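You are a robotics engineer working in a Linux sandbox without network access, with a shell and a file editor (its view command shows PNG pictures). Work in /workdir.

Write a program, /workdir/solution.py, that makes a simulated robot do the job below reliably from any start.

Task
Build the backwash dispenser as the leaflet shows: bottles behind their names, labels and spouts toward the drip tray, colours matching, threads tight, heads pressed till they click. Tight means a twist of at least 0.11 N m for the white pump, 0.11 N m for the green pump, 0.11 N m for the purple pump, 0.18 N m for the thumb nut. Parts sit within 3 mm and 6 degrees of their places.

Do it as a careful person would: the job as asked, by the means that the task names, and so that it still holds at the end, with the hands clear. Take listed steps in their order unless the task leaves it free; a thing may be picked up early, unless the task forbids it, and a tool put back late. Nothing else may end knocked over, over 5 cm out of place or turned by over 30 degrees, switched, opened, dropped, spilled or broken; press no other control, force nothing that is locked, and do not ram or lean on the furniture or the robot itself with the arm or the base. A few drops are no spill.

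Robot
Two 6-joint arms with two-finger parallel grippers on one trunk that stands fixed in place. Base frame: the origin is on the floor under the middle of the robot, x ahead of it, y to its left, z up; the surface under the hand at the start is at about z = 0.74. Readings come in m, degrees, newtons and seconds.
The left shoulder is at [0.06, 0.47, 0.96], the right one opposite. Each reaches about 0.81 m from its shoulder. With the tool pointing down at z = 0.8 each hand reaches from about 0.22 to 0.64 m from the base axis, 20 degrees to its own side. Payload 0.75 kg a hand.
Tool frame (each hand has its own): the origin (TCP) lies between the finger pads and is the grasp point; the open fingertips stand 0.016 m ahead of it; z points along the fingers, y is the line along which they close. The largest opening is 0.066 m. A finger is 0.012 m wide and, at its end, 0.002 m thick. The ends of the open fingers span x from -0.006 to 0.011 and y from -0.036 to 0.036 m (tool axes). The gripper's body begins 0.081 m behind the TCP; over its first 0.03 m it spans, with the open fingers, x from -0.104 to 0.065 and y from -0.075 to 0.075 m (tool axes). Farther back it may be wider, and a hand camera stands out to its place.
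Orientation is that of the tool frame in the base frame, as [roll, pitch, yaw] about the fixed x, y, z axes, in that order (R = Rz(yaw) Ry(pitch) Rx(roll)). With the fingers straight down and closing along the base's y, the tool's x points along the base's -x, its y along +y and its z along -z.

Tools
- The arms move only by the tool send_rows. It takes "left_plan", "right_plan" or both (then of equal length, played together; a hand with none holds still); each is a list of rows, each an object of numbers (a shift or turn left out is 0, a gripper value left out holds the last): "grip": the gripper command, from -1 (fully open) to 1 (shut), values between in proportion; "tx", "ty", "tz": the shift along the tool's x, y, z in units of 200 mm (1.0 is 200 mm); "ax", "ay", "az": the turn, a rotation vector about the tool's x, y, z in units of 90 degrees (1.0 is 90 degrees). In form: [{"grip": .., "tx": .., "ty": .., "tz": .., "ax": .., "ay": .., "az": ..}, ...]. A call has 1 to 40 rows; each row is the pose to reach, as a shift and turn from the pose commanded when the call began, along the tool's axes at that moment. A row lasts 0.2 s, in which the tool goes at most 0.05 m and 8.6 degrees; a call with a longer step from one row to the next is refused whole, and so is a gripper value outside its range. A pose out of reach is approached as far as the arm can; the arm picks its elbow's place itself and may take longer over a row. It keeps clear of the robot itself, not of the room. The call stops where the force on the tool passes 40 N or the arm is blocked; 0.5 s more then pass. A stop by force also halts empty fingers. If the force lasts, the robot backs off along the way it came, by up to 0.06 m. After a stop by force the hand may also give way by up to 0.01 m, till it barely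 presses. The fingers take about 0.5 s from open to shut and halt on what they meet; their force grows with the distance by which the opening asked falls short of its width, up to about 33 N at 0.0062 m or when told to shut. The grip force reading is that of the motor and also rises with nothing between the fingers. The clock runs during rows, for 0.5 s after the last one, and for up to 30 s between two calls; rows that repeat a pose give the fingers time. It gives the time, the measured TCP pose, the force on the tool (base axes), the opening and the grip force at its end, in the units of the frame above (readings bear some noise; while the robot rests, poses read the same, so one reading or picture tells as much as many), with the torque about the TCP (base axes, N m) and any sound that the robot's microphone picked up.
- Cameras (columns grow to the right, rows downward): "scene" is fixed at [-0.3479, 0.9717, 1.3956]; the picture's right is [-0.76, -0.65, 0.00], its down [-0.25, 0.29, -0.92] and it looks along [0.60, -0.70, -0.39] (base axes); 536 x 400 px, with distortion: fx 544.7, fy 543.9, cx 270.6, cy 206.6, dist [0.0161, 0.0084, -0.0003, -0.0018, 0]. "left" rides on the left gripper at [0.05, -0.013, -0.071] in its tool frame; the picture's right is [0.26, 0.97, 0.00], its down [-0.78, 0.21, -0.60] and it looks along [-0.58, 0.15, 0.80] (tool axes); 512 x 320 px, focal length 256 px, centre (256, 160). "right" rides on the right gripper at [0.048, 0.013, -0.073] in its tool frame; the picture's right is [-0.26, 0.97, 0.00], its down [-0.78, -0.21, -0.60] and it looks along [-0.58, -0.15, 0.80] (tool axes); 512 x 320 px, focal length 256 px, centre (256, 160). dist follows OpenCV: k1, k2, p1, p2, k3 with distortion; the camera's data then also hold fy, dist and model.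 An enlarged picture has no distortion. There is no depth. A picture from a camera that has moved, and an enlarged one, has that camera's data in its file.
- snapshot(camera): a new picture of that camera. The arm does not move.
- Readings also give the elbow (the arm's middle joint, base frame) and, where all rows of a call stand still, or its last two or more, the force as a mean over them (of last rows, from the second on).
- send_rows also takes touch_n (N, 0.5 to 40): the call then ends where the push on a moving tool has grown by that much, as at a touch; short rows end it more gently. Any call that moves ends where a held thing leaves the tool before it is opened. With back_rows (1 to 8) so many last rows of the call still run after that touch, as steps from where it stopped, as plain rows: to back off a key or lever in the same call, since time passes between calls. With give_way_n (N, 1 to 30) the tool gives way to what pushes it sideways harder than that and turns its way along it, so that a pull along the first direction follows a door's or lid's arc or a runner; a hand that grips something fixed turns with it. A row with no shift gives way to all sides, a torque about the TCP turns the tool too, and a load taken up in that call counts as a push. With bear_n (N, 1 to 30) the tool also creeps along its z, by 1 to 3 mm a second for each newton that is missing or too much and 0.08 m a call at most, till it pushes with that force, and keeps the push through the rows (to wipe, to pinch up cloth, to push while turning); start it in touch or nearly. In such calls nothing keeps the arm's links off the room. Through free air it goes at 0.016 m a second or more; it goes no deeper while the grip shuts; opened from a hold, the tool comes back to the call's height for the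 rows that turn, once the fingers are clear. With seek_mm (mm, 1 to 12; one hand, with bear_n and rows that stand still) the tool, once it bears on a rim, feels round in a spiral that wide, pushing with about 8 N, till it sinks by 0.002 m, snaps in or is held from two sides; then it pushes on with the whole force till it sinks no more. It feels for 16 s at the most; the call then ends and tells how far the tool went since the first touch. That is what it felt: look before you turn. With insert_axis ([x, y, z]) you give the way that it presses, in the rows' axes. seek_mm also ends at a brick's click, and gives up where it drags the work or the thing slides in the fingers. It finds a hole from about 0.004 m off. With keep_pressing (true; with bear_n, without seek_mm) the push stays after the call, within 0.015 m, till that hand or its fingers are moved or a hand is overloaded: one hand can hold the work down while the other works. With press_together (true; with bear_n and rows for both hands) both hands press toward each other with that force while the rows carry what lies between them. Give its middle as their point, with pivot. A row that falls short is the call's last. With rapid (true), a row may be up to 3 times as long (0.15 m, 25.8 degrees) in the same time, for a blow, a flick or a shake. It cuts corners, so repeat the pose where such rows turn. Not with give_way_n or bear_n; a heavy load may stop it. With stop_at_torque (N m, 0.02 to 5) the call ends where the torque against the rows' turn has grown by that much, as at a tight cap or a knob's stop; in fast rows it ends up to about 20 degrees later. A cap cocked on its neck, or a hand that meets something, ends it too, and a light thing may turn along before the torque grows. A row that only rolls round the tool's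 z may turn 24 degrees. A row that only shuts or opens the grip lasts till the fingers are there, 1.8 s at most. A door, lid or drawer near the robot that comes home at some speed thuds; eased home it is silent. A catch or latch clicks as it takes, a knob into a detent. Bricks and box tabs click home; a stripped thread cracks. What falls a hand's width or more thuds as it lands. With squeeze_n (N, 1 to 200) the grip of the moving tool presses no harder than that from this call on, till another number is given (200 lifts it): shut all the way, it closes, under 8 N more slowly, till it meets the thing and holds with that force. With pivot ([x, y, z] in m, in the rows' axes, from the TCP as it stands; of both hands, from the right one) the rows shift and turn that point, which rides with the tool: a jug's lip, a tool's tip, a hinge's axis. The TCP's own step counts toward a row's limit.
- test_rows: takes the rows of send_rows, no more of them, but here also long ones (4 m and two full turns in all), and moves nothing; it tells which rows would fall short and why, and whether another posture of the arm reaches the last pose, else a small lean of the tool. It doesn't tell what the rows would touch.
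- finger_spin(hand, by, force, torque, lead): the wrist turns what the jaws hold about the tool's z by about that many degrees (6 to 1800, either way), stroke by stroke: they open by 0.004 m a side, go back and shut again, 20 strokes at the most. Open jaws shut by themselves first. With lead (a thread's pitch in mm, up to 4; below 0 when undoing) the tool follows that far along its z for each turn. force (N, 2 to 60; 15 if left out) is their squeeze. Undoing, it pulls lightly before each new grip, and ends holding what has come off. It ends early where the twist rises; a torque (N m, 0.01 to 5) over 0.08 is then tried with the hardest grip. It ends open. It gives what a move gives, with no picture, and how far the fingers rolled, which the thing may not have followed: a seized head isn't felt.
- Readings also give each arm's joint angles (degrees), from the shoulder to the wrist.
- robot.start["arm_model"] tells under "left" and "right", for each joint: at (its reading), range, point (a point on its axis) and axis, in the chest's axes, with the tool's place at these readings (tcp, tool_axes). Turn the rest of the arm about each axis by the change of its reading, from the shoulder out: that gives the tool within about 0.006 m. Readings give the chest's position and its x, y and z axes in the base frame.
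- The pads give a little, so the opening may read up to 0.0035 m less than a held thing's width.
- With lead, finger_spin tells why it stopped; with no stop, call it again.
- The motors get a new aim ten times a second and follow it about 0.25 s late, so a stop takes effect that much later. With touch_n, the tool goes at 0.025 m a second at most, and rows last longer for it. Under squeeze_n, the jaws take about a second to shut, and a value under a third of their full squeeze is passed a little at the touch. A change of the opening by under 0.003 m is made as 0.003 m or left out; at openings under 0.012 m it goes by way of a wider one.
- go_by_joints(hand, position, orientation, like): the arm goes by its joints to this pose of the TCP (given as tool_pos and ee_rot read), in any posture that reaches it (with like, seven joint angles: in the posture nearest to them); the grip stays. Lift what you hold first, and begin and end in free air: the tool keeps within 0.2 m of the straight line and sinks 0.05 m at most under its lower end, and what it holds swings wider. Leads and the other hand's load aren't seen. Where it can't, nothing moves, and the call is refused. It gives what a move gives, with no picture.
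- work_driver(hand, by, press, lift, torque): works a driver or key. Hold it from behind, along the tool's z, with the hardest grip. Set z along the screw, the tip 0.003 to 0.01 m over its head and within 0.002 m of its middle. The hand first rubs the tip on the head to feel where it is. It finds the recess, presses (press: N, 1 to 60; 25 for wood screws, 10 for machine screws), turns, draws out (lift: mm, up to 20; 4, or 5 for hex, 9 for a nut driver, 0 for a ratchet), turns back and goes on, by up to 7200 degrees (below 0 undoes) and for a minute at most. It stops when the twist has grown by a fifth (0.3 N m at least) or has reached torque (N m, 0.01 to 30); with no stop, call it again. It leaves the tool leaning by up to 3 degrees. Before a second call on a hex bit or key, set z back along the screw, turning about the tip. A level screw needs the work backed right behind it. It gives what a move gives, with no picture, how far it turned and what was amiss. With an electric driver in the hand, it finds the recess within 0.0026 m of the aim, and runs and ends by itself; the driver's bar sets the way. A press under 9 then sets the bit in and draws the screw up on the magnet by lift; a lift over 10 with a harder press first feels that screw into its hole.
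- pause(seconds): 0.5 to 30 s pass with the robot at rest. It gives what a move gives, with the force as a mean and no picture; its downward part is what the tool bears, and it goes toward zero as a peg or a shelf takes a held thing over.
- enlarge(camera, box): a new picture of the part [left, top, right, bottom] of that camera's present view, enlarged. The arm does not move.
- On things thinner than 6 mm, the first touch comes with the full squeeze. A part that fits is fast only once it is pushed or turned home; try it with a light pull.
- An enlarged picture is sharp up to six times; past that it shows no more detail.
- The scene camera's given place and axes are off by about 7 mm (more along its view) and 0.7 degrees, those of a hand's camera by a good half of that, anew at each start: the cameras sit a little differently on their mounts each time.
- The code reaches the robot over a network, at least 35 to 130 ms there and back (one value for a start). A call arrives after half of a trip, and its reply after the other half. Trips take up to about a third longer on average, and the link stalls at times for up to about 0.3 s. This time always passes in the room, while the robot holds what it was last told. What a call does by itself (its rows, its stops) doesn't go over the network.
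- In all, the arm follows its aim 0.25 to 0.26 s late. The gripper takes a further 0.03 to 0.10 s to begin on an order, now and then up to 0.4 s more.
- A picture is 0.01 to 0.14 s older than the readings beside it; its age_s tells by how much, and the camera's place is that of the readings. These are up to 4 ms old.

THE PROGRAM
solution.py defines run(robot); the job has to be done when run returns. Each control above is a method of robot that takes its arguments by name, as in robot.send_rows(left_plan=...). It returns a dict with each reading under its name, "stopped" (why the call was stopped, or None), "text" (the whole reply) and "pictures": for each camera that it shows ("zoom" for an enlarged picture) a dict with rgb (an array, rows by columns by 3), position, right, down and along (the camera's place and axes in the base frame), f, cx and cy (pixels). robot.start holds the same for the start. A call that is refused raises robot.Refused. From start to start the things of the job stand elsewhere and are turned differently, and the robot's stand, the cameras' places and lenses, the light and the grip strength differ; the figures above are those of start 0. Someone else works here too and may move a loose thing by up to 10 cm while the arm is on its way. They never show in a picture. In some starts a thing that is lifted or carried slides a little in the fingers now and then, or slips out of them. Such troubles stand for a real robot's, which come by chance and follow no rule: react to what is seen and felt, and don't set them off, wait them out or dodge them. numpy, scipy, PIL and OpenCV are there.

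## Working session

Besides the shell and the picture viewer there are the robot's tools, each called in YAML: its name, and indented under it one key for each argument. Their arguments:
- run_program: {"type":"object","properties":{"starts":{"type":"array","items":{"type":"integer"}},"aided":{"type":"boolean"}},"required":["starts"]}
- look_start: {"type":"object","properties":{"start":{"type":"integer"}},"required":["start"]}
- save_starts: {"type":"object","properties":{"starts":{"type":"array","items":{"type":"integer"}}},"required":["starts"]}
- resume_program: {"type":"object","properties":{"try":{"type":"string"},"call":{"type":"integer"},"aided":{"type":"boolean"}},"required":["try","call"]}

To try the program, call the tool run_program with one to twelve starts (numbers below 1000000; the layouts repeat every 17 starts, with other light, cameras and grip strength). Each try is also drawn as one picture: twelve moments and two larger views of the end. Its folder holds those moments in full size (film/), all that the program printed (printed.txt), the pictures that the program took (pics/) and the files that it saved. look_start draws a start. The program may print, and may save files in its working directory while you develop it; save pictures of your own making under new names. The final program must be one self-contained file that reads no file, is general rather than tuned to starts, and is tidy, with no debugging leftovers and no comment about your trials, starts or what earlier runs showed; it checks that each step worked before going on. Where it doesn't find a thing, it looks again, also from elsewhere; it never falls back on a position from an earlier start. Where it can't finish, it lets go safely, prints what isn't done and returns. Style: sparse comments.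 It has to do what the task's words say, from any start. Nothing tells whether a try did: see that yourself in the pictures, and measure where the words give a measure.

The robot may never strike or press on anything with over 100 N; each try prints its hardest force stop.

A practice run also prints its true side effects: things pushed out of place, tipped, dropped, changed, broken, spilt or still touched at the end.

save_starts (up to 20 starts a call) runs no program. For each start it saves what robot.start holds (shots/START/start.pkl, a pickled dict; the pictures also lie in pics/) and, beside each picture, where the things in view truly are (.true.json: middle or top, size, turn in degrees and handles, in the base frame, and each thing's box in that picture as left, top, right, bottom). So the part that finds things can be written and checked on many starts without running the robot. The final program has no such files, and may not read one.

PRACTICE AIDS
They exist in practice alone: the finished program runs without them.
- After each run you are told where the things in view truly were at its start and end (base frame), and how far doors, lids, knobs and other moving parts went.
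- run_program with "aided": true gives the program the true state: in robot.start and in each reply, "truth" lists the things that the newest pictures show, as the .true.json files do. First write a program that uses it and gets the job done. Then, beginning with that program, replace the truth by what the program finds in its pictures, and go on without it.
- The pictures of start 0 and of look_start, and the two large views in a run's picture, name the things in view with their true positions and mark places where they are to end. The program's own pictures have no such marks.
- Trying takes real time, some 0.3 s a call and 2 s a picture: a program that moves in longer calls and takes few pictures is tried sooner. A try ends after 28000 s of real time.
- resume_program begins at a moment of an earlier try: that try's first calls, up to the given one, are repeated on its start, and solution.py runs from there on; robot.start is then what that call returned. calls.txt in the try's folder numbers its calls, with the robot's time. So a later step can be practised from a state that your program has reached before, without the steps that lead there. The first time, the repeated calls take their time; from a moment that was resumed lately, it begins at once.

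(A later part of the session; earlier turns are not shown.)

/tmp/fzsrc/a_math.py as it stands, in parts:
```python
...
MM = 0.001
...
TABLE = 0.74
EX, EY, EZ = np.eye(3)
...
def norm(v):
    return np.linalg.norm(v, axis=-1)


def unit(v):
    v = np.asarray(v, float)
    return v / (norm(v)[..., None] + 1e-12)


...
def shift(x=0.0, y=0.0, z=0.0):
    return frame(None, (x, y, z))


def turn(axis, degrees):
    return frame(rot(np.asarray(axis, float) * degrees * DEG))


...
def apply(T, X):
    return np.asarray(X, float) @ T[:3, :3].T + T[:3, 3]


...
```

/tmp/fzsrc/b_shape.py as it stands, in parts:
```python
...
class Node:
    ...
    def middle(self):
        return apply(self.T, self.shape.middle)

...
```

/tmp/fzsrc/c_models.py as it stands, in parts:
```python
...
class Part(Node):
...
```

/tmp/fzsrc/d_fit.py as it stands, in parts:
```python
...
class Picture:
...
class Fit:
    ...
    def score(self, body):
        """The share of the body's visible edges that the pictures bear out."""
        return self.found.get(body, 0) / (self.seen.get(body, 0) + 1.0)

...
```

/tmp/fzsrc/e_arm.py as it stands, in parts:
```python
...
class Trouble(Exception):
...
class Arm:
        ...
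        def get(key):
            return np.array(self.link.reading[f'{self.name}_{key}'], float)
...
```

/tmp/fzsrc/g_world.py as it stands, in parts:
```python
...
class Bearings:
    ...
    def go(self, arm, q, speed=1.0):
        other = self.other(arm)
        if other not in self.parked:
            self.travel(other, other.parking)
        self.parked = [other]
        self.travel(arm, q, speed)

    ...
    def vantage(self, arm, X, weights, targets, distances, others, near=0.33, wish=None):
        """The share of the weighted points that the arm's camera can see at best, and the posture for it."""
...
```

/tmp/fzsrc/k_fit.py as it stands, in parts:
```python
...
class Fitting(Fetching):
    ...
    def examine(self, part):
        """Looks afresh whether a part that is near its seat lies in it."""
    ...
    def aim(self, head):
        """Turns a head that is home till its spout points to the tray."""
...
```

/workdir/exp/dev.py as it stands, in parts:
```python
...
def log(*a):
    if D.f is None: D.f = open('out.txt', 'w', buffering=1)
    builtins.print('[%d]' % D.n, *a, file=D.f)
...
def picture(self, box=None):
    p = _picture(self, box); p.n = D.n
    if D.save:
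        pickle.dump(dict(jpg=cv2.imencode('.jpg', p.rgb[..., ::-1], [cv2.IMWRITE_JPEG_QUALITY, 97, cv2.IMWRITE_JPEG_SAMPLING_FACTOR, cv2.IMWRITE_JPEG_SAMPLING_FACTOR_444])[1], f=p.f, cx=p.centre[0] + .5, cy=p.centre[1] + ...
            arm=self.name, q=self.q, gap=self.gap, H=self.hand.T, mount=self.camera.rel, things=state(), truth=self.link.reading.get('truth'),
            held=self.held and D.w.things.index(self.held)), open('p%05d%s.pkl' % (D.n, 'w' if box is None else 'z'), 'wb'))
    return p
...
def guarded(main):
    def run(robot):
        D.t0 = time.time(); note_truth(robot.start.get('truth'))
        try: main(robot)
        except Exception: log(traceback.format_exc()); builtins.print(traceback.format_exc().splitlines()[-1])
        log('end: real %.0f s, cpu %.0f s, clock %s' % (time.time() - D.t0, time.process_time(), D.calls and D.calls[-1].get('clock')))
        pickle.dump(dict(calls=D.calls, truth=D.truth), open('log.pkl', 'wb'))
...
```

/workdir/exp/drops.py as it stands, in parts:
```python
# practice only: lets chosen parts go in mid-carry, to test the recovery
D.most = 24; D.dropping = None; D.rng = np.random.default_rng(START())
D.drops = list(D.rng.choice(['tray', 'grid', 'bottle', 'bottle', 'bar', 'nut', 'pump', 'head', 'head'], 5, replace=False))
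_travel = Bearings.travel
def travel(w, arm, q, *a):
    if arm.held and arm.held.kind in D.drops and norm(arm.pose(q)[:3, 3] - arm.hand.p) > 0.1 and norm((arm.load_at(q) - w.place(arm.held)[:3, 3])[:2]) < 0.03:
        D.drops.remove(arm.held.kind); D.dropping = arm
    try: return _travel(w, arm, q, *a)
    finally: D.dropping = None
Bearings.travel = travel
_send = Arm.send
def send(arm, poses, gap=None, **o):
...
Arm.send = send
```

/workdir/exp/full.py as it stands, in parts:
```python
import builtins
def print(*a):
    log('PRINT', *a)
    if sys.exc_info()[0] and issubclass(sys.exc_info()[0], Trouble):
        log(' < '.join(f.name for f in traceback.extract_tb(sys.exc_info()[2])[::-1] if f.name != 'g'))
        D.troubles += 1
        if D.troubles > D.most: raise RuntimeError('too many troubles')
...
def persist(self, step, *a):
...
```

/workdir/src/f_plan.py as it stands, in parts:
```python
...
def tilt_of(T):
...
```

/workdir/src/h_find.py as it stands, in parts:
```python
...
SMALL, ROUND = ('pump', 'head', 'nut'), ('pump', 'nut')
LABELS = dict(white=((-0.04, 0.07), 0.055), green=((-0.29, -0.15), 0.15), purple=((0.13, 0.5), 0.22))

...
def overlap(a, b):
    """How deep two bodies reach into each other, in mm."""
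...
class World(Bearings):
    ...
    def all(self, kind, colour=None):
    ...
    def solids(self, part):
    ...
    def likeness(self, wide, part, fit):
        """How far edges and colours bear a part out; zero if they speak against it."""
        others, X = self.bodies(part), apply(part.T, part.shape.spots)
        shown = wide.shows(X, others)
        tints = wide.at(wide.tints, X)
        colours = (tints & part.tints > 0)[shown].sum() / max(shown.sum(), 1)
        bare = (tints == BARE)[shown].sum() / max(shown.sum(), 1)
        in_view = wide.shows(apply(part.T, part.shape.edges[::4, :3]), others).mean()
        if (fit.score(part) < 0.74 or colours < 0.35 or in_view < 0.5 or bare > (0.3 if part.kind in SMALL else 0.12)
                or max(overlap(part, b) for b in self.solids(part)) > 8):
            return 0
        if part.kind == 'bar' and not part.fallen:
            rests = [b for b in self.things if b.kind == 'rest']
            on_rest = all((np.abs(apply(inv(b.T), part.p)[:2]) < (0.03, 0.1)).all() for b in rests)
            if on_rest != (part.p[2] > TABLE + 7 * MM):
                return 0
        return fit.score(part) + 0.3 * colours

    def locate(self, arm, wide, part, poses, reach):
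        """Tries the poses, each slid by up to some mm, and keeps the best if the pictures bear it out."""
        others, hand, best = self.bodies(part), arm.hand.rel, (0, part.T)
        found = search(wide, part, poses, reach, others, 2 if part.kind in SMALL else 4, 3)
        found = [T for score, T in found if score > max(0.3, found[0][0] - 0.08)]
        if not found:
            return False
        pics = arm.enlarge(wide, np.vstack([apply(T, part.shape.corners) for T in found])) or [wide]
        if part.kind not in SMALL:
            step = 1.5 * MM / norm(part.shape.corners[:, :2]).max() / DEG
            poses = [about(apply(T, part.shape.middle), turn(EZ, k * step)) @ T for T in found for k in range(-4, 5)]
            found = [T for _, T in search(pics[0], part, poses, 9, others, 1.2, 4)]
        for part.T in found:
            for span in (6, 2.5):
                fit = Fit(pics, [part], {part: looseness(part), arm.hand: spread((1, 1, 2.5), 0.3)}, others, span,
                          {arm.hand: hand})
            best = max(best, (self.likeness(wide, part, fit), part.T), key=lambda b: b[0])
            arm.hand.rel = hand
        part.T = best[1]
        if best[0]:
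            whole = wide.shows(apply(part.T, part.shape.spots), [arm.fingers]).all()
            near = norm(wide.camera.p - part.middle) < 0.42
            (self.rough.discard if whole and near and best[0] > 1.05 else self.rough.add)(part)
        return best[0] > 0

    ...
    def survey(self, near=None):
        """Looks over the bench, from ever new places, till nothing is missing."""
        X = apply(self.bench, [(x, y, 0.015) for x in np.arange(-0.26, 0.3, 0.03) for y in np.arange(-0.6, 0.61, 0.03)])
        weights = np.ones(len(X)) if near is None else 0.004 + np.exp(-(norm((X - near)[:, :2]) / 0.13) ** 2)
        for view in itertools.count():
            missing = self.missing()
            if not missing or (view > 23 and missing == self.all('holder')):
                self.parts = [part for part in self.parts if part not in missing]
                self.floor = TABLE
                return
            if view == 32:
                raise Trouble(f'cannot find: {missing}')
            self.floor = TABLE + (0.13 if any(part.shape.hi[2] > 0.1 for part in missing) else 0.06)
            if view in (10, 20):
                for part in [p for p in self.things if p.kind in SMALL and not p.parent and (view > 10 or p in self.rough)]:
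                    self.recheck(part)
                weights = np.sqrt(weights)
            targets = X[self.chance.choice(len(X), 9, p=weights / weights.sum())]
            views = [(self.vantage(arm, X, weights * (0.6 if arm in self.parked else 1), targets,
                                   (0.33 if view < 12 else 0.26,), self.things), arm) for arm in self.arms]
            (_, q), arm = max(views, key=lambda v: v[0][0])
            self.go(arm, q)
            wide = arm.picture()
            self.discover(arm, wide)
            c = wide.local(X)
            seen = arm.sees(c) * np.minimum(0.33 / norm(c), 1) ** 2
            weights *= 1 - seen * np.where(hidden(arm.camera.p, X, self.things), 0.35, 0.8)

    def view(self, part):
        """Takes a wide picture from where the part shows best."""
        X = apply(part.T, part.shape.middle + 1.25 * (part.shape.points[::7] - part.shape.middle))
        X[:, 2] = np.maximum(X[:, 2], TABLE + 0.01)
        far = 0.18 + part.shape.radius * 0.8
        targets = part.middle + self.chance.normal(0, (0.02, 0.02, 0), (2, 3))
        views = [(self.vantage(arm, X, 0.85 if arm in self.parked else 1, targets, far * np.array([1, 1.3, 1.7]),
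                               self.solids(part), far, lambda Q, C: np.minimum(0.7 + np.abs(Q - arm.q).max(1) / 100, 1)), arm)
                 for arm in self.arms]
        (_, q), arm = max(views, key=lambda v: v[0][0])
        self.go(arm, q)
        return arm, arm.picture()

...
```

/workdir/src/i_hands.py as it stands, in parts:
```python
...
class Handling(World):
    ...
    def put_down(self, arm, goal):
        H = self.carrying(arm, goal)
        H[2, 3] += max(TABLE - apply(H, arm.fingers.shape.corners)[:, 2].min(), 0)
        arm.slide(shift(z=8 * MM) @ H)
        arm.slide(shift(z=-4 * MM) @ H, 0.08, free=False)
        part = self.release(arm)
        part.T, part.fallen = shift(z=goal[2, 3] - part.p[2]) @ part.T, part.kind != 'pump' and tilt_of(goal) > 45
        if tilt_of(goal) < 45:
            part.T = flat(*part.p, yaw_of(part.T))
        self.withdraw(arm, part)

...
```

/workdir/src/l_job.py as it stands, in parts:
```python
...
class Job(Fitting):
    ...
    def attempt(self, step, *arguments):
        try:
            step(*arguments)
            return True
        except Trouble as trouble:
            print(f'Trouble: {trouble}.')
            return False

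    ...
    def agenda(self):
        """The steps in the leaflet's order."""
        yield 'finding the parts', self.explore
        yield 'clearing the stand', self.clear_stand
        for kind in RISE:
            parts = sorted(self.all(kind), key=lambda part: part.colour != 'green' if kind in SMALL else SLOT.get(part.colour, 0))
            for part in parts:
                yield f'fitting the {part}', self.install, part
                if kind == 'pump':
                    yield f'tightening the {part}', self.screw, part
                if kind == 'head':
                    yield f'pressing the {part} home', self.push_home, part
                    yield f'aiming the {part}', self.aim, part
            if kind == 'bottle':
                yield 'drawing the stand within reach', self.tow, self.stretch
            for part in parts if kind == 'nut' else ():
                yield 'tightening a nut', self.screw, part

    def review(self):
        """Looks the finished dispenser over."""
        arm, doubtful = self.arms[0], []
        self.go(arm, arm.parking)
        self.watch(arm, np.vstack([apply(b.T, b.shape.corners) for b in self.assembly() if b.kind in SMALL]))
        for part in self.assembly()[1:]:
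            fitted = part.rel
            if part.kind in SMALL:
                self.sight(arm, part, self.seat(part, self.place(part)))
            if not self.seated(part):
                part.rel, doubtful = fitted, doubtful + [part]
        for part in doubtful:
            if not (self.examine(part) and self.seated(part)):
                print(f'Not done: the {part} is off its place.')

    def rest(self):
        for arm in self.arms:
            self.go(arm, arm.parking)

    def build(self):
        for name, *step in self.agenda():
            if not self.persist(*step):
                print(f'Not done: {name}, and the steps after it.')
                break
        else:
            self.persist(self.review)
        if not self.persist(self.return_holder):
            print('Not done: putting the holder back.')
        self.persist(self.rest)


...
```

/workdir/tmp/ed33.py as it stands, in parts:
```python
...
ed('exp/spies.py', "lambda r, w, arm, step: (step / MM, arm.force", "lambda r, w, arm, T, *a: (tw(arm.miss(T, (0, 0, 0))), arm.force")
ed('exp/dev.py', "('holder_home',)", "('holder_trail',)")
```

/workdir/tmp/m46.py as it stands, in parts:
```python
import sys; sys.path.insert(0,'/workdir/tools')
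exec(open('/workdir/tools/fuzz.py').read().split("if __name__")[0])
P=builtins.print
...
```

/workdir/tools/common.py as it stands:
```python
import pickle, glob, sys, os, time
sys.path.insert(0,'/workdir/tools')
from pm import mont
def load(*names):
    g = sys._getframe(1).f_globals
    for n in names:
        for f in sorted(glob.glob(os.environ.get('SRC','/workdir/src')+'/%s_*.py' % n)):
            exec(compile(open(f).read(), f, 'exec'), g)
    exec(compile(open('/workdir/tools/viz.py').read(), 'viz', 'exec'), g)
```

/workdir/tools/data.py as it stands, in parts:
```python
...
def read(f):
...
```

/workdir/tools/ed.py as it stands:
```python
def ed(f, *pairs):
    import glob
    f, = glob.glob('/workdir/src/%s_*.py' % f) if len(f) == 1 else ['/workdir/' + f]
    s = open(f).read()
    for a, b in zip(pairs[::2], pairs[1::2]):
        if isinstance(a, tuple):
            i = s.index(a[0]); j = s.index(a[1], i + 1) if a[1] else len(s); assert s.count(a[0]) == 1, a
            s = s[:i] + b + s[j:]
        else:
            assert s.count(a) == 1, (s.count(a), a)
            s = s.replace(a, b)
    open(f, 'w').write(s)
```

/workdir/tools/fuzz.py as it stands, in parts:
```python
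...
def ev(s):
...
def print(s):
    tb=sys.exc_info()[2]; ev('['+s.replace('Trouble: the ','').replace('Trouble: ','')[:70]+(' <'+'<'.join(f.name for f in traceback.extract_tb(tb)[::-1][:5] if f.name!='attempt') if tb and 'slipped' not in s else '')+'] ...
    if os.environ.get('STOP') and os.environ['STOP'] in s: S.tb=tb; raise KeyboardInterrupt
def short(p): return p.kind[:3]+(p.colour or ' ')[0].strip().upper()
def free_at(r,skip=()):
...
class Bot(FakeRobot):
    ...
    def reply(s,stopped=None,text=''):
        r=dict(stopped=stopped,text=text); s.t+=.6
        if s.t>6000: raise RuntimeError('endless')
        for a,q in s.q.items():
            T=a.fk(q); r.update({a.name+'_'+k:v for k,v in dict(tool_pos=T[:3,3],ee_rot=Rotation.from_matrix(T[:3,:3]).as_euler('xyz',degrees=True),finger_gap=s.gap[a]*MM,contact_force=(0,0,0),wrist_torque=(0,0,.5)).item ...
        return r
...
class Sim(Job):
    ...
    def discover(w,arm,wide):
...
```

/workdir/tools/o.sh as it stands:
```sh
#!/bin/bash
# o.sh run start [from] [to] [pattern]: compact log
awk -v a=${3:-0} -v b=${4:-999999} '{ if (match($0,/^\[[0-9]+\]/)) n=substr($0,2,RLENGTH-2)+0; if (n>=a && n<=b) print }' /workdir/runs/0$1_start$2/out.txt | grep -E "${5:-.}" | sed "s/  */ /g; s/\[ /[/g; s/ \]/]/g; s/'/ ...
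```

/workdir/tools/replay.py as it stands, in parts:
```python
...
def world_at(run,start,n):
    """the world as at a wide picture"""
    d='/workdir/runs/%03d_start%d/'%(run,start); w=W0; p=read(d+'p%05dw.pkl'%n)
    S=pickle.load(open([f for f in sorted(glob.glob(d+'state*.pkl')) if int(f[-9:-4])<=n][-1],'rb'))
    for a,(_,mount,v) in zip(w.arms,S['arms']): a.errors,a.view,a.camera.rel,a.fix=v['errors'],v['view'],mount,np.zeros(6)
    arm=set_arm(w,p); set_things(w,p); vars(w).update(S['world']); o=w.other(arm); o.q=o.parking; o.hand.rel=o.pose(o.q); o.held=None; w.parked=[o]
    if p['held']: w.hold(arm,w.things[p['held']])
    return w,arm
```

View /workdir/tmp/a.png

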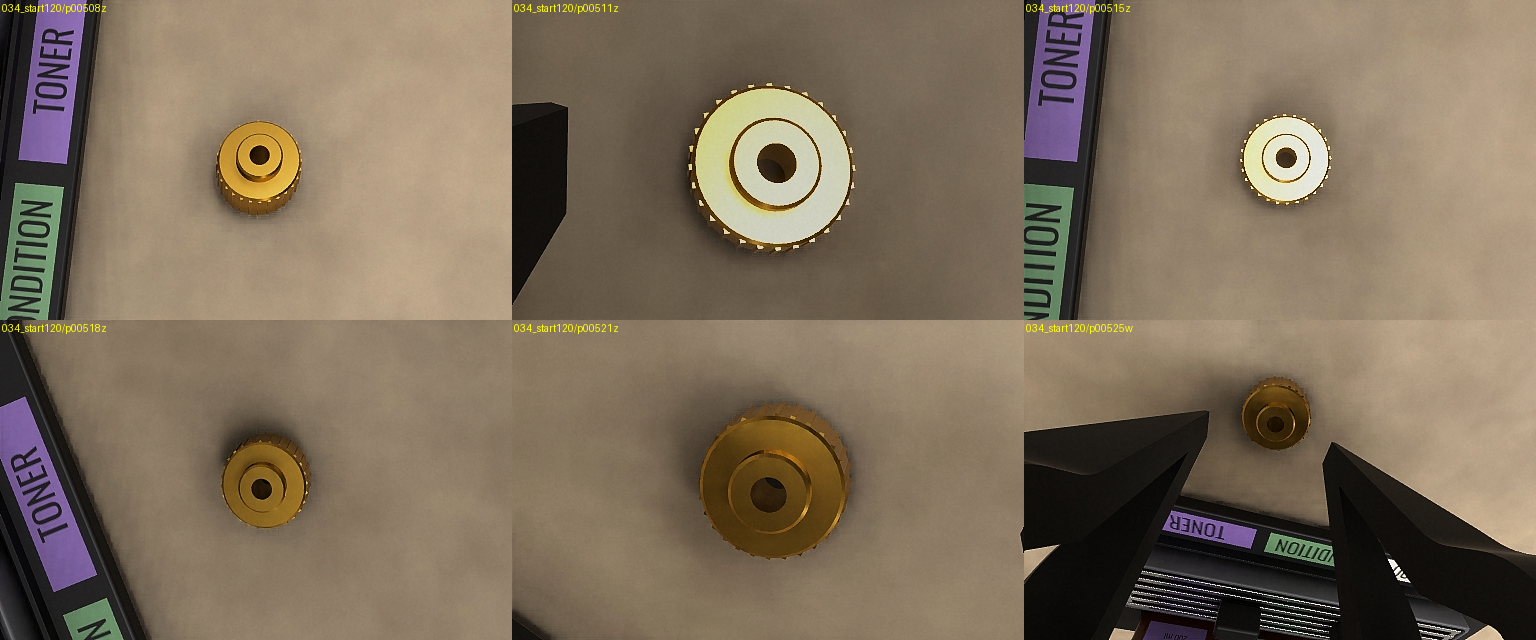

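```bash
cd /workdir && W=170 tools/o.sh 34 121 1245 1270 | grep '^\['; W=170 tools/o.sh 34 134 1345 1367| grep '^\['; ls runs/034_start121/p012[56]* runs/034_start134/p013[56]* | tr '\n' ' '; python tools/tr.py 34 121 'green pump head' 1240 1270;  python tools/tr.py 34 134 'white pump head' 1340 1370
```

```text
[1245] stroke -25 None False tz 0.49 went -24 [36.2 70.2 122.2] 32.199999999999996
[1249] STEP screw (white pump,) True ([0.566, 0.104, 0.833], [0.764, 0.903], 179.0, 0) clock 1958.5 real 2038
[1249] checkpoint 1249
[1249] plan ==== green head right cost 3.8 relay grasp [3.5 0. 21.] yaw 180.0 tilt 180.0 lean 0/0 q [9. 34. 102. 1. 43. -109.] [49. 54. 62. 1. 64. 51.]
[1252] track (True, green head, 0.88 18, [-3.29 0.04 0.01] mm [-0. -0. -0.14] deg, [-0.01 -0. 0.56] mm [-0. 0. 0.] deg)
[1254] track (True, green head, 0.90 18, [0.2 0.27 -0.] mm [0. -0. 0.19] deg, [-0.02 -0. -0.12] mm [0. 0. -0.] deg)
[1256] take (True, green head, gap 24.3 of 25.6, [-0.15 -0. 0.66] mm [-0.03 0. -0.03] deg)
[1258] measure (0.91 15, [-0.77 -0.05 1.06] mm [-0.02 -1.08 -0.31] deg, sd, [0.7 0.32 1.16] mm [1.65 2.92 0.81] deg, gap 24.3, ([0.3, 0.1, -3.1]))
[1260] measure (0.90 15, [-0.08 -0.03 0.26] mm [-0.03 0.16 0.01] deg, sd, [0.71 0.32 1.16] mm [1.71 2.99 0.83] deg, gap 24.3, ([-3.7, -4.9, 0.1]))
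[1265] plan ==== green head left cost 2.0 direct grasp [-7.6 2.8 16.2] yaw -20.0 tilt 135.0 lean 45/45 q [-64. 54. 76. 62. 28. 86.] [-47. 45. 60. 36. 41. 121.]
[1268] track (False, green head, -0.96 20, [7.52 10.86 0.] mm [-0. 0. -0.48] deg, [-0.01 -0.01 0.01] mm [0. -0. 0.] deg)
[1268] take (False, green head, gap 65.9 of 25.6, [5.13 -2.89 -47.76] mm [-0.12 -1.77 0.35] deg)
[1270] Traceback (most recent call last):
[1270] end: real 2067 s, cpu 172 s, clock None
[1345] sight [0.13 -0.25 1.12 -0.16 -0.19 0.66] sc 0.91 F [0.9 1.3 0.7] err [-0.7 0.1 0.7] tilt 0
[1345] STEP install (purple head,) True ([0.524, -0.051, 0.901], [0.892, 0.911], -82.0, 0) clock 2235.7 real 2315
[1345] checkpoint 1345
[1345] STEP push_home (purple head,) True ([0.524, -0.051, 0.901], [0.892, 0.911], -82.0, 0) clock 2235.7 real 2315
[1345] checkpoint 1345
[1345] STEP aim (purple head,) True ([0.524, -0.051, 0.901], [0.892, 0.911], -82.0, 0) clock 2235.7 real 2315
[1345] checkpoint 1345
[1345] plan ==== white head right cost 1.3 relay grasp [2.4 0. 21.4] yaw 180.0 tilt 172.5 lean 7/8 q [25. 32. 106. 1. 36. -4.] [56. 50. 69. -4. 55. 31.]
[1348] track (True, white head, 0.86 16, [-3.57 1.34 0.] mm [-0. -0. 0.46] deg, [-0.01 -0.01 0.32] mm [-0. 0. 0.] deg)
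[1350] track (True, white head, 0.87 19, [0.15 0.38 -0.01] mm [-0. -0. 0.06] deg, [-0.03 -0. -0.41] mm [-0. 0. 0.] deg)
[1353] take (True, white head, gap 24.5 of 25.6, [-0.86 -0.07 -0.16] mm [-0.4 -0.64 0.21] deg)
[1355] measure (0.83 15, [-1.14 0.01 0.3] mm [0.28 -0.39 0.44] deg, sd, [0.72 0.33 1.25] mm [1.7 2.9 0.89] deg, gap 24.5, ([-0.3, 0. , -2.6]))
[1357] measure (0.89 16, [-0.06 0.02 -0.2] mm [0.18 0.28 0.] deg, sd, [0.83 0.32 1.21] mm [1.52 2.81 0.8] deg, gap 24.5, ([-3. , -4.2, 1.2]))
[1362] plan ==== white head left cost 0.7 direct grasp [-5.9 2.2 19.1] yaw -20.0 tilt 157.5 lean 22/22 q [-65. 56. 61. 26. 59. 100.] [-44. 39. 63. 14. 61. 146.]
[1365] track (False, white head, -0.65 18, [-14.03 -7.62 0.] mm [-0. 0. 2.13] deg, [0.02 -0.01 0.04] mm [0. 0. 0.] deg)
[1365] take (False, white head, gap 65.9 of 25.6, [-7.27 -5.88 -48.42] mm [0.64 -0.9 0.56] deg)
[1367] Traceback (most recent call last):
[1367] end: real 2344 s, cpu 187 s, clock None
runs/034_start121/p01252w.pkl runs/034_start121/p01254w.pkl runs/034_start121/p01258w.pkl runs/034_start121/p01260w.pkl runs/034_start121/p01268w.pkl runs/034_start134/p01350w.pkl runs/034_start134/p01355w.pkl runs/034_start134/p01357w.pkl runs/034_start134/p01365w.pkl runs/034_start134/p01367w.pkl 0..1243 [0.495, -0.416, 0.749] 27.0 0
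1254..1258 [0.493, -0.418, 0.799] 27.0 0
1258..1260 [0.403, -0.055, 0.786] -93.0 1
1260..1268 [0.353, -0.104, 0.749] -81.0 0
0..1343 [0.433, -0.292, 0.749] -64.0 0
1350..1355 [0.434, -0.292, 0.8] -64.0 0
1355..1357 [0.359, -0.027, 0.785] -65.0 0
1357..1365 [0.337, 0.045, 0.75] -75.0 0
```

```bash
cd /workdir && cat > tmp/ed47.py <<'E'
from ed import ed
ed('i', "part.T, part.fallen = shift(z=goal[2, 3] - part.p[2]) @ part.T, part.kind != 'pump' and tilt_of(goal) > 45", "part.T, part.fallen = shift(z=goal[2, 3] - part.p[2]) @ part.T, bool(tilt_of(goal) > 45) and part.kind != 'pump'")
ed('h', '''        if (fit.score(part) < 0.74 or colours < 0.35 or in_view < 0.5 or bare > (0.3 if part.kind in SMALL else 0.12)
                or max(overlap(part, b) for b in self.solids(part)) > 8):
            return 0
''', '''        sunk = max(overlap(part, b) for b in self.solids(part))
        if fit.score(part) < 0.74 or colours < 0.35 or in_view < 0.5 or bare > (0.3 if part.kind in SMALL else 0.12) or sunk > 8:
            return 0
''', '''        return fit.score(part) + 0.3 * colours
''', '''        astray = abs(max(sunk, (TABLE - apply(part.T, part.shape.corners)[:, 2].min()) / MM))
        return max(fit.score(part) + 0.3 * colours - 0.015 * part.fallen * max(astray - 3, 0), 0)
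''', '''        for part.T in found:
''', '''        if part.fallen and part.kind in OVERTURNED:
            found += [T @ OVERTURNED[part.kind] for T in found]
        for part.T in found:
''', '''            best = max(best, (self.likeness(wide, part, fit), part.T), key=lambda b: b[0])
''', '''            likeness = self.likeness(wide, part, fit)
            best = max(best, (likeness * fit.seen.get(part, 0) ** (0.35 * part.fallen), likeness, part.T), key=lambda b: b[0])
''', "arm.hand.rel, (0, part.T)", "arm.hand.rel, (0, 0, part.T)", '''        part.T = best[1]
        if best[0]:
''', '''        _, likeness, part.T = best
        if likeness:
''', "near and best[0] > 1.05", "near and likeness > 1.05", "        return best[0] > 0", "        return likeness > 0",
"LABELS = dict(", "OVERTURNED = dict(nut=shift(z=21.6 * MM) @ turn(EX, 180), head=shift(z=31 * MM) @ turn(EX, 180))\nLABELS = dict(",
('''        views = [(self.vantage(arm, X, 0.85 if''', '''        (_, q), arm = max(views, key=lambda v: v[0][0])
        self.go(arm, q)
        return arm'''), '''
        def wish(Q, C):
            """A new place, and not from straight above, where metal glares."""
            return np.minimum(0.7 + np.abs(Q - arm.q).max(1) / 100, np.where(unit(C[:, :3, 3] - part.middle)[:, 2] > 0.93, 0.7, 1))
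        views = []
        for arm in self.arms:
            views.append((self.vantage(arm, X, 0.85 if arm in self.parked else 1, targets, far * np.array([1, 1.3, 1.7]),
                                       self.solids(part), far, wish), arm))
''')
ed('l', ('    def review(self):', '    def rest('), '''    def review(self, head):
        """Looks once more at a head, which the work on its neighbours may have moved."""
        if not self.examine(head):
            raise Trouble(f'the {head} is off its place')
        self.aim(head)

''', '''                yield 'tightening a nut', self.screw, part
''', '''                yield 'tightening a nut', self.screw, part
        for head in self.all('head'):
            yield f'checking the {head}', self.review, head
''', '''        else:
            self.persist(self.review)
''', '', "        except Trouble as trouble:", "        except Exception as trouble:")
ed('exp/full.py', "issubclass(sys.exc_info()[0], Trouble):", "not issubclass(sys.exc_info()[0], Trouble): log(traceback.format_exc())\n    if sys.exc_info()[0]:", "raise RuntimeError(", "raise SystemExit(")
ed('exp/dev.py', "except Exception: log(", "except BaseException: log(")
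ed('tools/fuzz.py', "tb=sys.exc_info()[2]; ev(", "tb=sys.exc_info()[2]\n    if tb and sys.exc_info()[0] is not Trouble: raise\n    ev(")
E
PYTHONPATH=tools python tmp/ed47.py; cat > tmp/m47.py <<'E'
exec(open('/workdir/tools/replay.py').read())
def again(run,start,n,kind,near):
    w,arm=world_at(run,start,n); d='/workdir/runs/%03d_start%d/'%(run,start); Z=read(d+'p%05dz.pkl'%(n+1))
    arm.enlarge=lambda *a:[Picture(Z,arm.camera)]
    old=[b for b in w.things if b.kind==kind and norm(b.p[:2]-near)<.03]
    for b in old: w.things.remove(b); w.parts.remove(b)
    p=Part(kind,shift(*near,TABLE),old[0].colour if old else None); p.fallen=True; w.parts.append(p)
    lk=Job.likeness
    def l(wide,part,fit):
        r=lk(w,wide,part,fit); print('   z %.1f tilt %.0f score %.2f seen %.1f like %.2f'%((part.middle[2]-TABLE)*1000,tilt_of(part.T),fit.score(part),fit.seen.get(part,0),r)); return r
    w.likeness=l; w.discover(arm,arm.picture()); print(n,p in w.things,(p.middle*1000).round(),tilt_of(p.T).round())
if __name__=='__main__':
  for n in (507,510,514,517,520): again(34,120,n,'nut',(.425,.032))
E
python tmp/m47.py; grep -h "recheck (True, \(nut\|.* head\)" runs/03[34]_start*/out.txt /dev/null -H | cut -c1-140
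```

```text
   z 7.9 tilt 179 score 0.93 seen 23.3 like 1.23
   z 12.5 tilt 38 score 0.75 seen 18.2 like 1.05
   z 6.1 tilt 7 score 0.91 seen 16.9 like 1.21
   z 3.9 tilt 8 score 0.93 seen 17.1 like 1.19
   z 16.3 tilt 142 score 0.69 seen 23.2 like 0.00
   z 10.2 tilt 180 score 0.94 seen 23.0 like 1.24
507 True [426.  32. 748.] 179.0
   z 3.6 tilt 3 score 0.93 seen 14.8 like 0.00
   z 3.9 tilt 178 score 0.95 seen 20.2 like 0.00
   z 4.3 tilt 46 score 0.82 seen 17.4 like 0.00
   z 6.3 tilt 179 score 0.95 seen 20.2 like 0.00
   z 1.8 tilt 2 score 0.91 seen 14.8 like 0.00
   z 10.6 tilt 143 score 0.62 seen 23.4 like 0.00
510 False [425.  32. 748.] 0.0
   z 6.7 tilt 0 score 0.84 seen 18.5 like 0.00
   z 7.2 tilt 46 score 0.74 seen 17.4 like 0.00
   z 8.7 tilt 46 score 0.73 seen 18.2 like 0.00
   z 8.3 tilt 179 score 0.89 seen 18.3 like 0.00
   z 14.1 tilt 142 score 0.62 seen 23.2 like 0.00
   z 13.9 tilt 140 score 0.62 seen 23.2 like 0.00
514 False [425.  32. 748.] 0.0
   z 4.5 tilt 6 score 0.95 seen 17.2 like 1.22
   z 7.2 tilt 179 score 0.93 seen 23.4 like 1.23
   z 11.4 tilt 40 score 0.72 seen 18.8 like 0.00
   z 9.0 tilt 179 score 0.95 seen 23.1 like 1.25
   z 2.6 tilt 8 score 0.94 seen 17.2 like 1.19
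   z 14.8 tilt 142 score 0.64 seen 23.2 like 0.00
517 True [423.  32. 749.] 179.0
   z 8.9 tilt 40 score 0.77 seen 17.4 like 1.07
   z 4.8 tilt 5 score 0.92 seen 17.3 like 1.21
   z 5.3 tilt 39 score 0.88 seen 17.6 like 1.13
   z 12.4 tilt 139 score 0.69 seen 23.4 like 0.00
   z 9.0 tilt 180 score 0.92 seen 21.4 like 1.22
   z 11.2 tilt 147 score 0.76 seen 22.4 like 1.05
520 True [425.  33. 749.] 180.0
runs/033_start103/out.txt:[1551] recheck (True, white head, False, '[ 681.4 -275.3  740. ] yaw 26.0 tilt 0.0')
runs/033_start104/out.txt:[88] recheck (True, green head, False, '[ 485.9 -398.3  740. ] yaw 117.6 tilt 0.0')
runs/033_start105/out.txt:[109] recheck (True, green head, False, '[ 478.4 -398.8  740. ] yaw 0.8 tilt 0.0')
runs/033_start108/out.txt:[851] recheck (True, white head, False, '[ 433.3 -359.7  740. ] yaw 4.3 tilt 0.0')
runs/033_start109/out.txt:[119] recheck (True, nut, False, '[377.6 -19.7 740. ] yaw 0.0 tilt 0.0')
runs/033_start115/out.txt:[121] recheck (True, purple head, False, '[ 503.4 -162.1  740. ] yaw 9.9 tilt 0.0')
runs/033_start115/out.txt:[166] recheck (True, nut, False, '[ 700.6 -138.   740. ] yaw 0.0 tilt 0.0')
runs/033_start115/out.txt:[169] recheck (True, purple head, False, '[ 506.2 -161.2  740. ] yaw 9.8 tilt 0.0')
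runs/033_start115/out.txt:[172] recheck (True, nut, False, '[ 379.5 -236.1  740. ] yaw -0.0 tilt 0.0')
runs/033_start115/out.txt:[178] recheck (True, green head, False, '[ 532.8 -428.8  740. ] yaw -103.4 tilt 0.0')
runs/033_start115/out.txt:[187] recheck (True, white head, False, '[ 519.9 -234.1  740. ] yaw -14.7 tilt 0.0')
runs/033_start116/out.txt:[122] recheck (True, green head, False, '[ 596.  -370.2  740. ] yaw -4.0 tilt 0.0')
runs/033_start118/out.txt:[106] recheck (True, white head, False, '[ 524.8 -356.8  740. ] yaw -35.3 tilt 0.0')
runs/034_start119/out.txt:[136] recheck (True, purple head, False, '[ 575.4 -279.2  740. ] yaw -5.6 tilt 0.0')
runs/034_start119/out.txt:[145] recheck (True, white head, False, '[ 586.5 -341.2  740. ] yaw 46.7 tilt 0.0')
runs/034_start119/out.txt:[576] recheck (True, nut, False, '[418.3 -13.7 735.7] yaw 0.2 tilt 6.7')
runs/034_start120/out.txt:[521] recheck (True, nut, False, '[424.6  32.4 734.9] yaw -0.3 tilt 6.1')
runs/034_start120/out.txt:[607] recheck (True, nut, False, '[570.5 226.6 859.7] yaw 45.0 tilt 42.2')
runs/034_start120/out.txt:[696] recheck (True, nut, True, '[571.2 227.9 857.4] yaw -17.4 tilt 11.5')
runs/034_start121/out.txt:[125] recheck (True, green head, False, '[ 482.9 -398.2  740. ] yaw 117.7 tilt 0.0')
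runs/034_start123/out.txt:[125] recheck (True, nut, False, '[ 352.9 -511.4  740. ] yaw -0.0 tilt 0.0')
runs/034_start131/out.txt:[109] recheck (True, nut, False, '[ 629.  -264.3  740. ] yaw -0.0 tilt 0.0')
runs/034_start131/out.txt:[115] recheck (True, green head, False, '[ 550.9 -333.4  740. ] yaw 168.2 tilt 0.0')
runs/034_start133/out.txt:[104] recheck (True, nut, False, '[ 736.6 -289.4  740. ] yaw -0.0 tilt 0.0')
runs/034_start133/out.txt:[127] recheck (True, nut, False, '[ 395.1 -389.3  740. ] yaw -0.0 tilt 0.0')
runs/034_start134/out.txt:[120] recheck (True, nut, False, '[ 515.  -462.5  740. ] yaw -0.0 tilt 0.0')
```

```bash
cd /workdir && grep "STEP.*nut" runs/034_start119/out.txt | cut -c1-140; grep -h "STEP screw (nut" runs/03*/out.txt | sed 's/.*, \([0-9]*\)) clock.*/\1/' | sort | uniq -c; cat > tmp/m48.py <<'E'
__name__='x'; exec(open('/workdir/tmp/m47.py').read())
again(34,119,575,'nut',(.418,-.014))
for a in [(33,109,118,'nut',(.378,-.02)),(33,115,165,'nut',(.7,-.138)),(34,133,126,'nut',(.395,-.389)),(34,121,124,'head',(.483,-.398)),(34,119,144,'head',(.586,-.341)),(34,119,135,'head',(.575,-.279))]: again(*a)
E
sed -i 's/if int(f\[-9:-4\])<=n\]\[-1\]/if int(f[-9:-4])<=max(n,int(min(glob.glob(d+"state*.pkl"))[-9:-4]))][-1]/' tools/replay.py; python tmp/m48.py
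```

```text
[628] STEP install (nut,) True ([0.559, 0.134, 0.87], [0.862, 0.879], -90.0, 0) clock 899.0 real 777
[684] STEP install (nut,) True ([0.632, -0.112, 0.87], [0.862, 0.879], 115.0, 0) clock 959.4 real 828
[795] STEP screw (nut,) True ([0.559, 0.134, 0.864], [0.856, 0.873], -83.0, 0) clock 1227.8 real 1088
[960] STEP screw (nut,) True ([0.632, -0.112, 0.864], [0.856, 0.873], 140.0, 0) clock 1552.6 real 1439
     60 0
   z 7.8 tilt 1 score 0.93 seen 14.7 like 1.23
   z 7.4 tilt 36 score 0.67 seen 17.5 like 0.00
   z 6.4 tilt 36 score 0.64 seen 17.3 like 0.00
   z 9.6 tilt 171 score 0.71 seen 20.2 like 0.00
   z 12.5 tilt 143 score 0.58 seen 23.4 like 0.00
   z 12.1 tilt 143 score 0.57 seen 23.4 like 0.00
575 True [416. -12. 748.] 1.0
   z 8.8 tilt 1 score 0.94 seen 17.5 like 1.24
   z 11.2 tilt 37 score 0.56 seen 18.4 like 0.00
   z 11.3 tilt 36 score 0.59 seen 17.3 like 0.00
   z 12.7 tilt 180 score 0.67 seen 23.4 like 0.00
   z 17.7 tilt 144 score 0.53 seen 23.1 like 0.00
   z 17.7 tilt 142 score 0.55 seen 23.4 like 0.00
118 True [378. -20. 749.] 1.0
   z 8.1 tilt 1 score 0.94 seen 16.7 like 1.24
   z 11.7 tilt 35 score 0.72 seen 15.2 like 0.00
   z 9.7 tilt 44 score 0.71 seen 17.5 like 0.00
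   z 13.7 tilt 176 score 0.74 seen 23.8 like 1.02
   z 17.2 tilt 138 score 0.61 seen 18.5 like 0.00
   z 14.9 tilt 135 score 0.65 seen 23.3 like 0.00
165 True [ 701. -138.  748.] 1.0
   z 9.6 tilt 1 score 0.94 seen 17.4 like 1.24
   z 12.3 tilt 37 score 0.59 seen 17.5 like 0.00
   z 11.4 tilt 35 score 0.67 seen 19.2 like 0.00
   z 13.8 tilt 179 score 0.65 seen 23.3 like 0.00
   z 19.8 tilt 141 score 0.58 seen 23.3 like 0.00
   z 15.9 tilt 143 score 0.56 seen 22.3 like 0.00
126 True [ 395. -390.  750.] 1.0
   z 9.0 tilt 0 score 0.88 seen 18.9 like 1.18
   z 10.3 tilt 178 score 0.63 seen 21.9 like 0.00
   z 6.6 tilt 15 score 0.80 seen 20.4 like 1.10
   z 23.0 tilt 168 score 0.79 seen 23.2 like 0.99
   z -0.7 tilt 3 score 0.83 seen 18.6 like 1.01
   z 19.4 tilt 161 score 0.60 seen 24.7 like 0.00
124 True [ 491. -413.  749.] 0.0
   z 7.6 tilt 16 score 0.89 seen 20.4 like 1.19
   z 16.3 tilt 176 score 0.76 seen 22.1 like 1.01
   z 10.1 tilt 1 score 0.92 seen 19.2 like 1.22
   z 19.6 tilt 168 score 0.72 seen 21.5 like 0.00
   z 8.4 tilt 2 score 0.90 seen 19.5 like 1.20
   z 21.9 tilt 174 score 0.76 seen 23.1 like 0.95
144 True [ 577. -352.  748.] 16.0
   z 9.9 tilt 1 score 0.94 seen 21.9 like 1.24
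   z 9.9 tilt 1 score 0.94 seen 21.9 like 1.24
   z 7.7 tilt 16 score 0.79 seen 21.5 like 1.09
   z 18.6 tilt 168 score 0.76 seen 24.7 like 1.00
   z 23.3 tilt 177 score 0.65 seen 25.6 like 0.00
   z 17.7 tilt 164 score 0.66 seen 26.4 like 0.00
135 True [ 559. -278.  750.] 1.0
```

```bash
cd /workdir && sed -i 's/(0.35 \* part.fallen)/(0.22 * part.fallen)/' src/h_find.py && export OMP_NUM_THREADS=1 && (python tools/fuzz.py 1 7 & python tools/fuzz.py 1 3; wait) && tools/build.sh exp/spies.py exp/full.py exp/drops.py
```

```text
7 L7 ok 62s botP:L2> heaG:R2> heaW:R2>
3 L3 ok 87s DROP gri [335 -63 755] t0 [grid slipped out.] botG:L3> slide bar:L6> nut:R2> pumW:R3> pumP:R4> slide heaW:R3> slide
2933 solution.py
```

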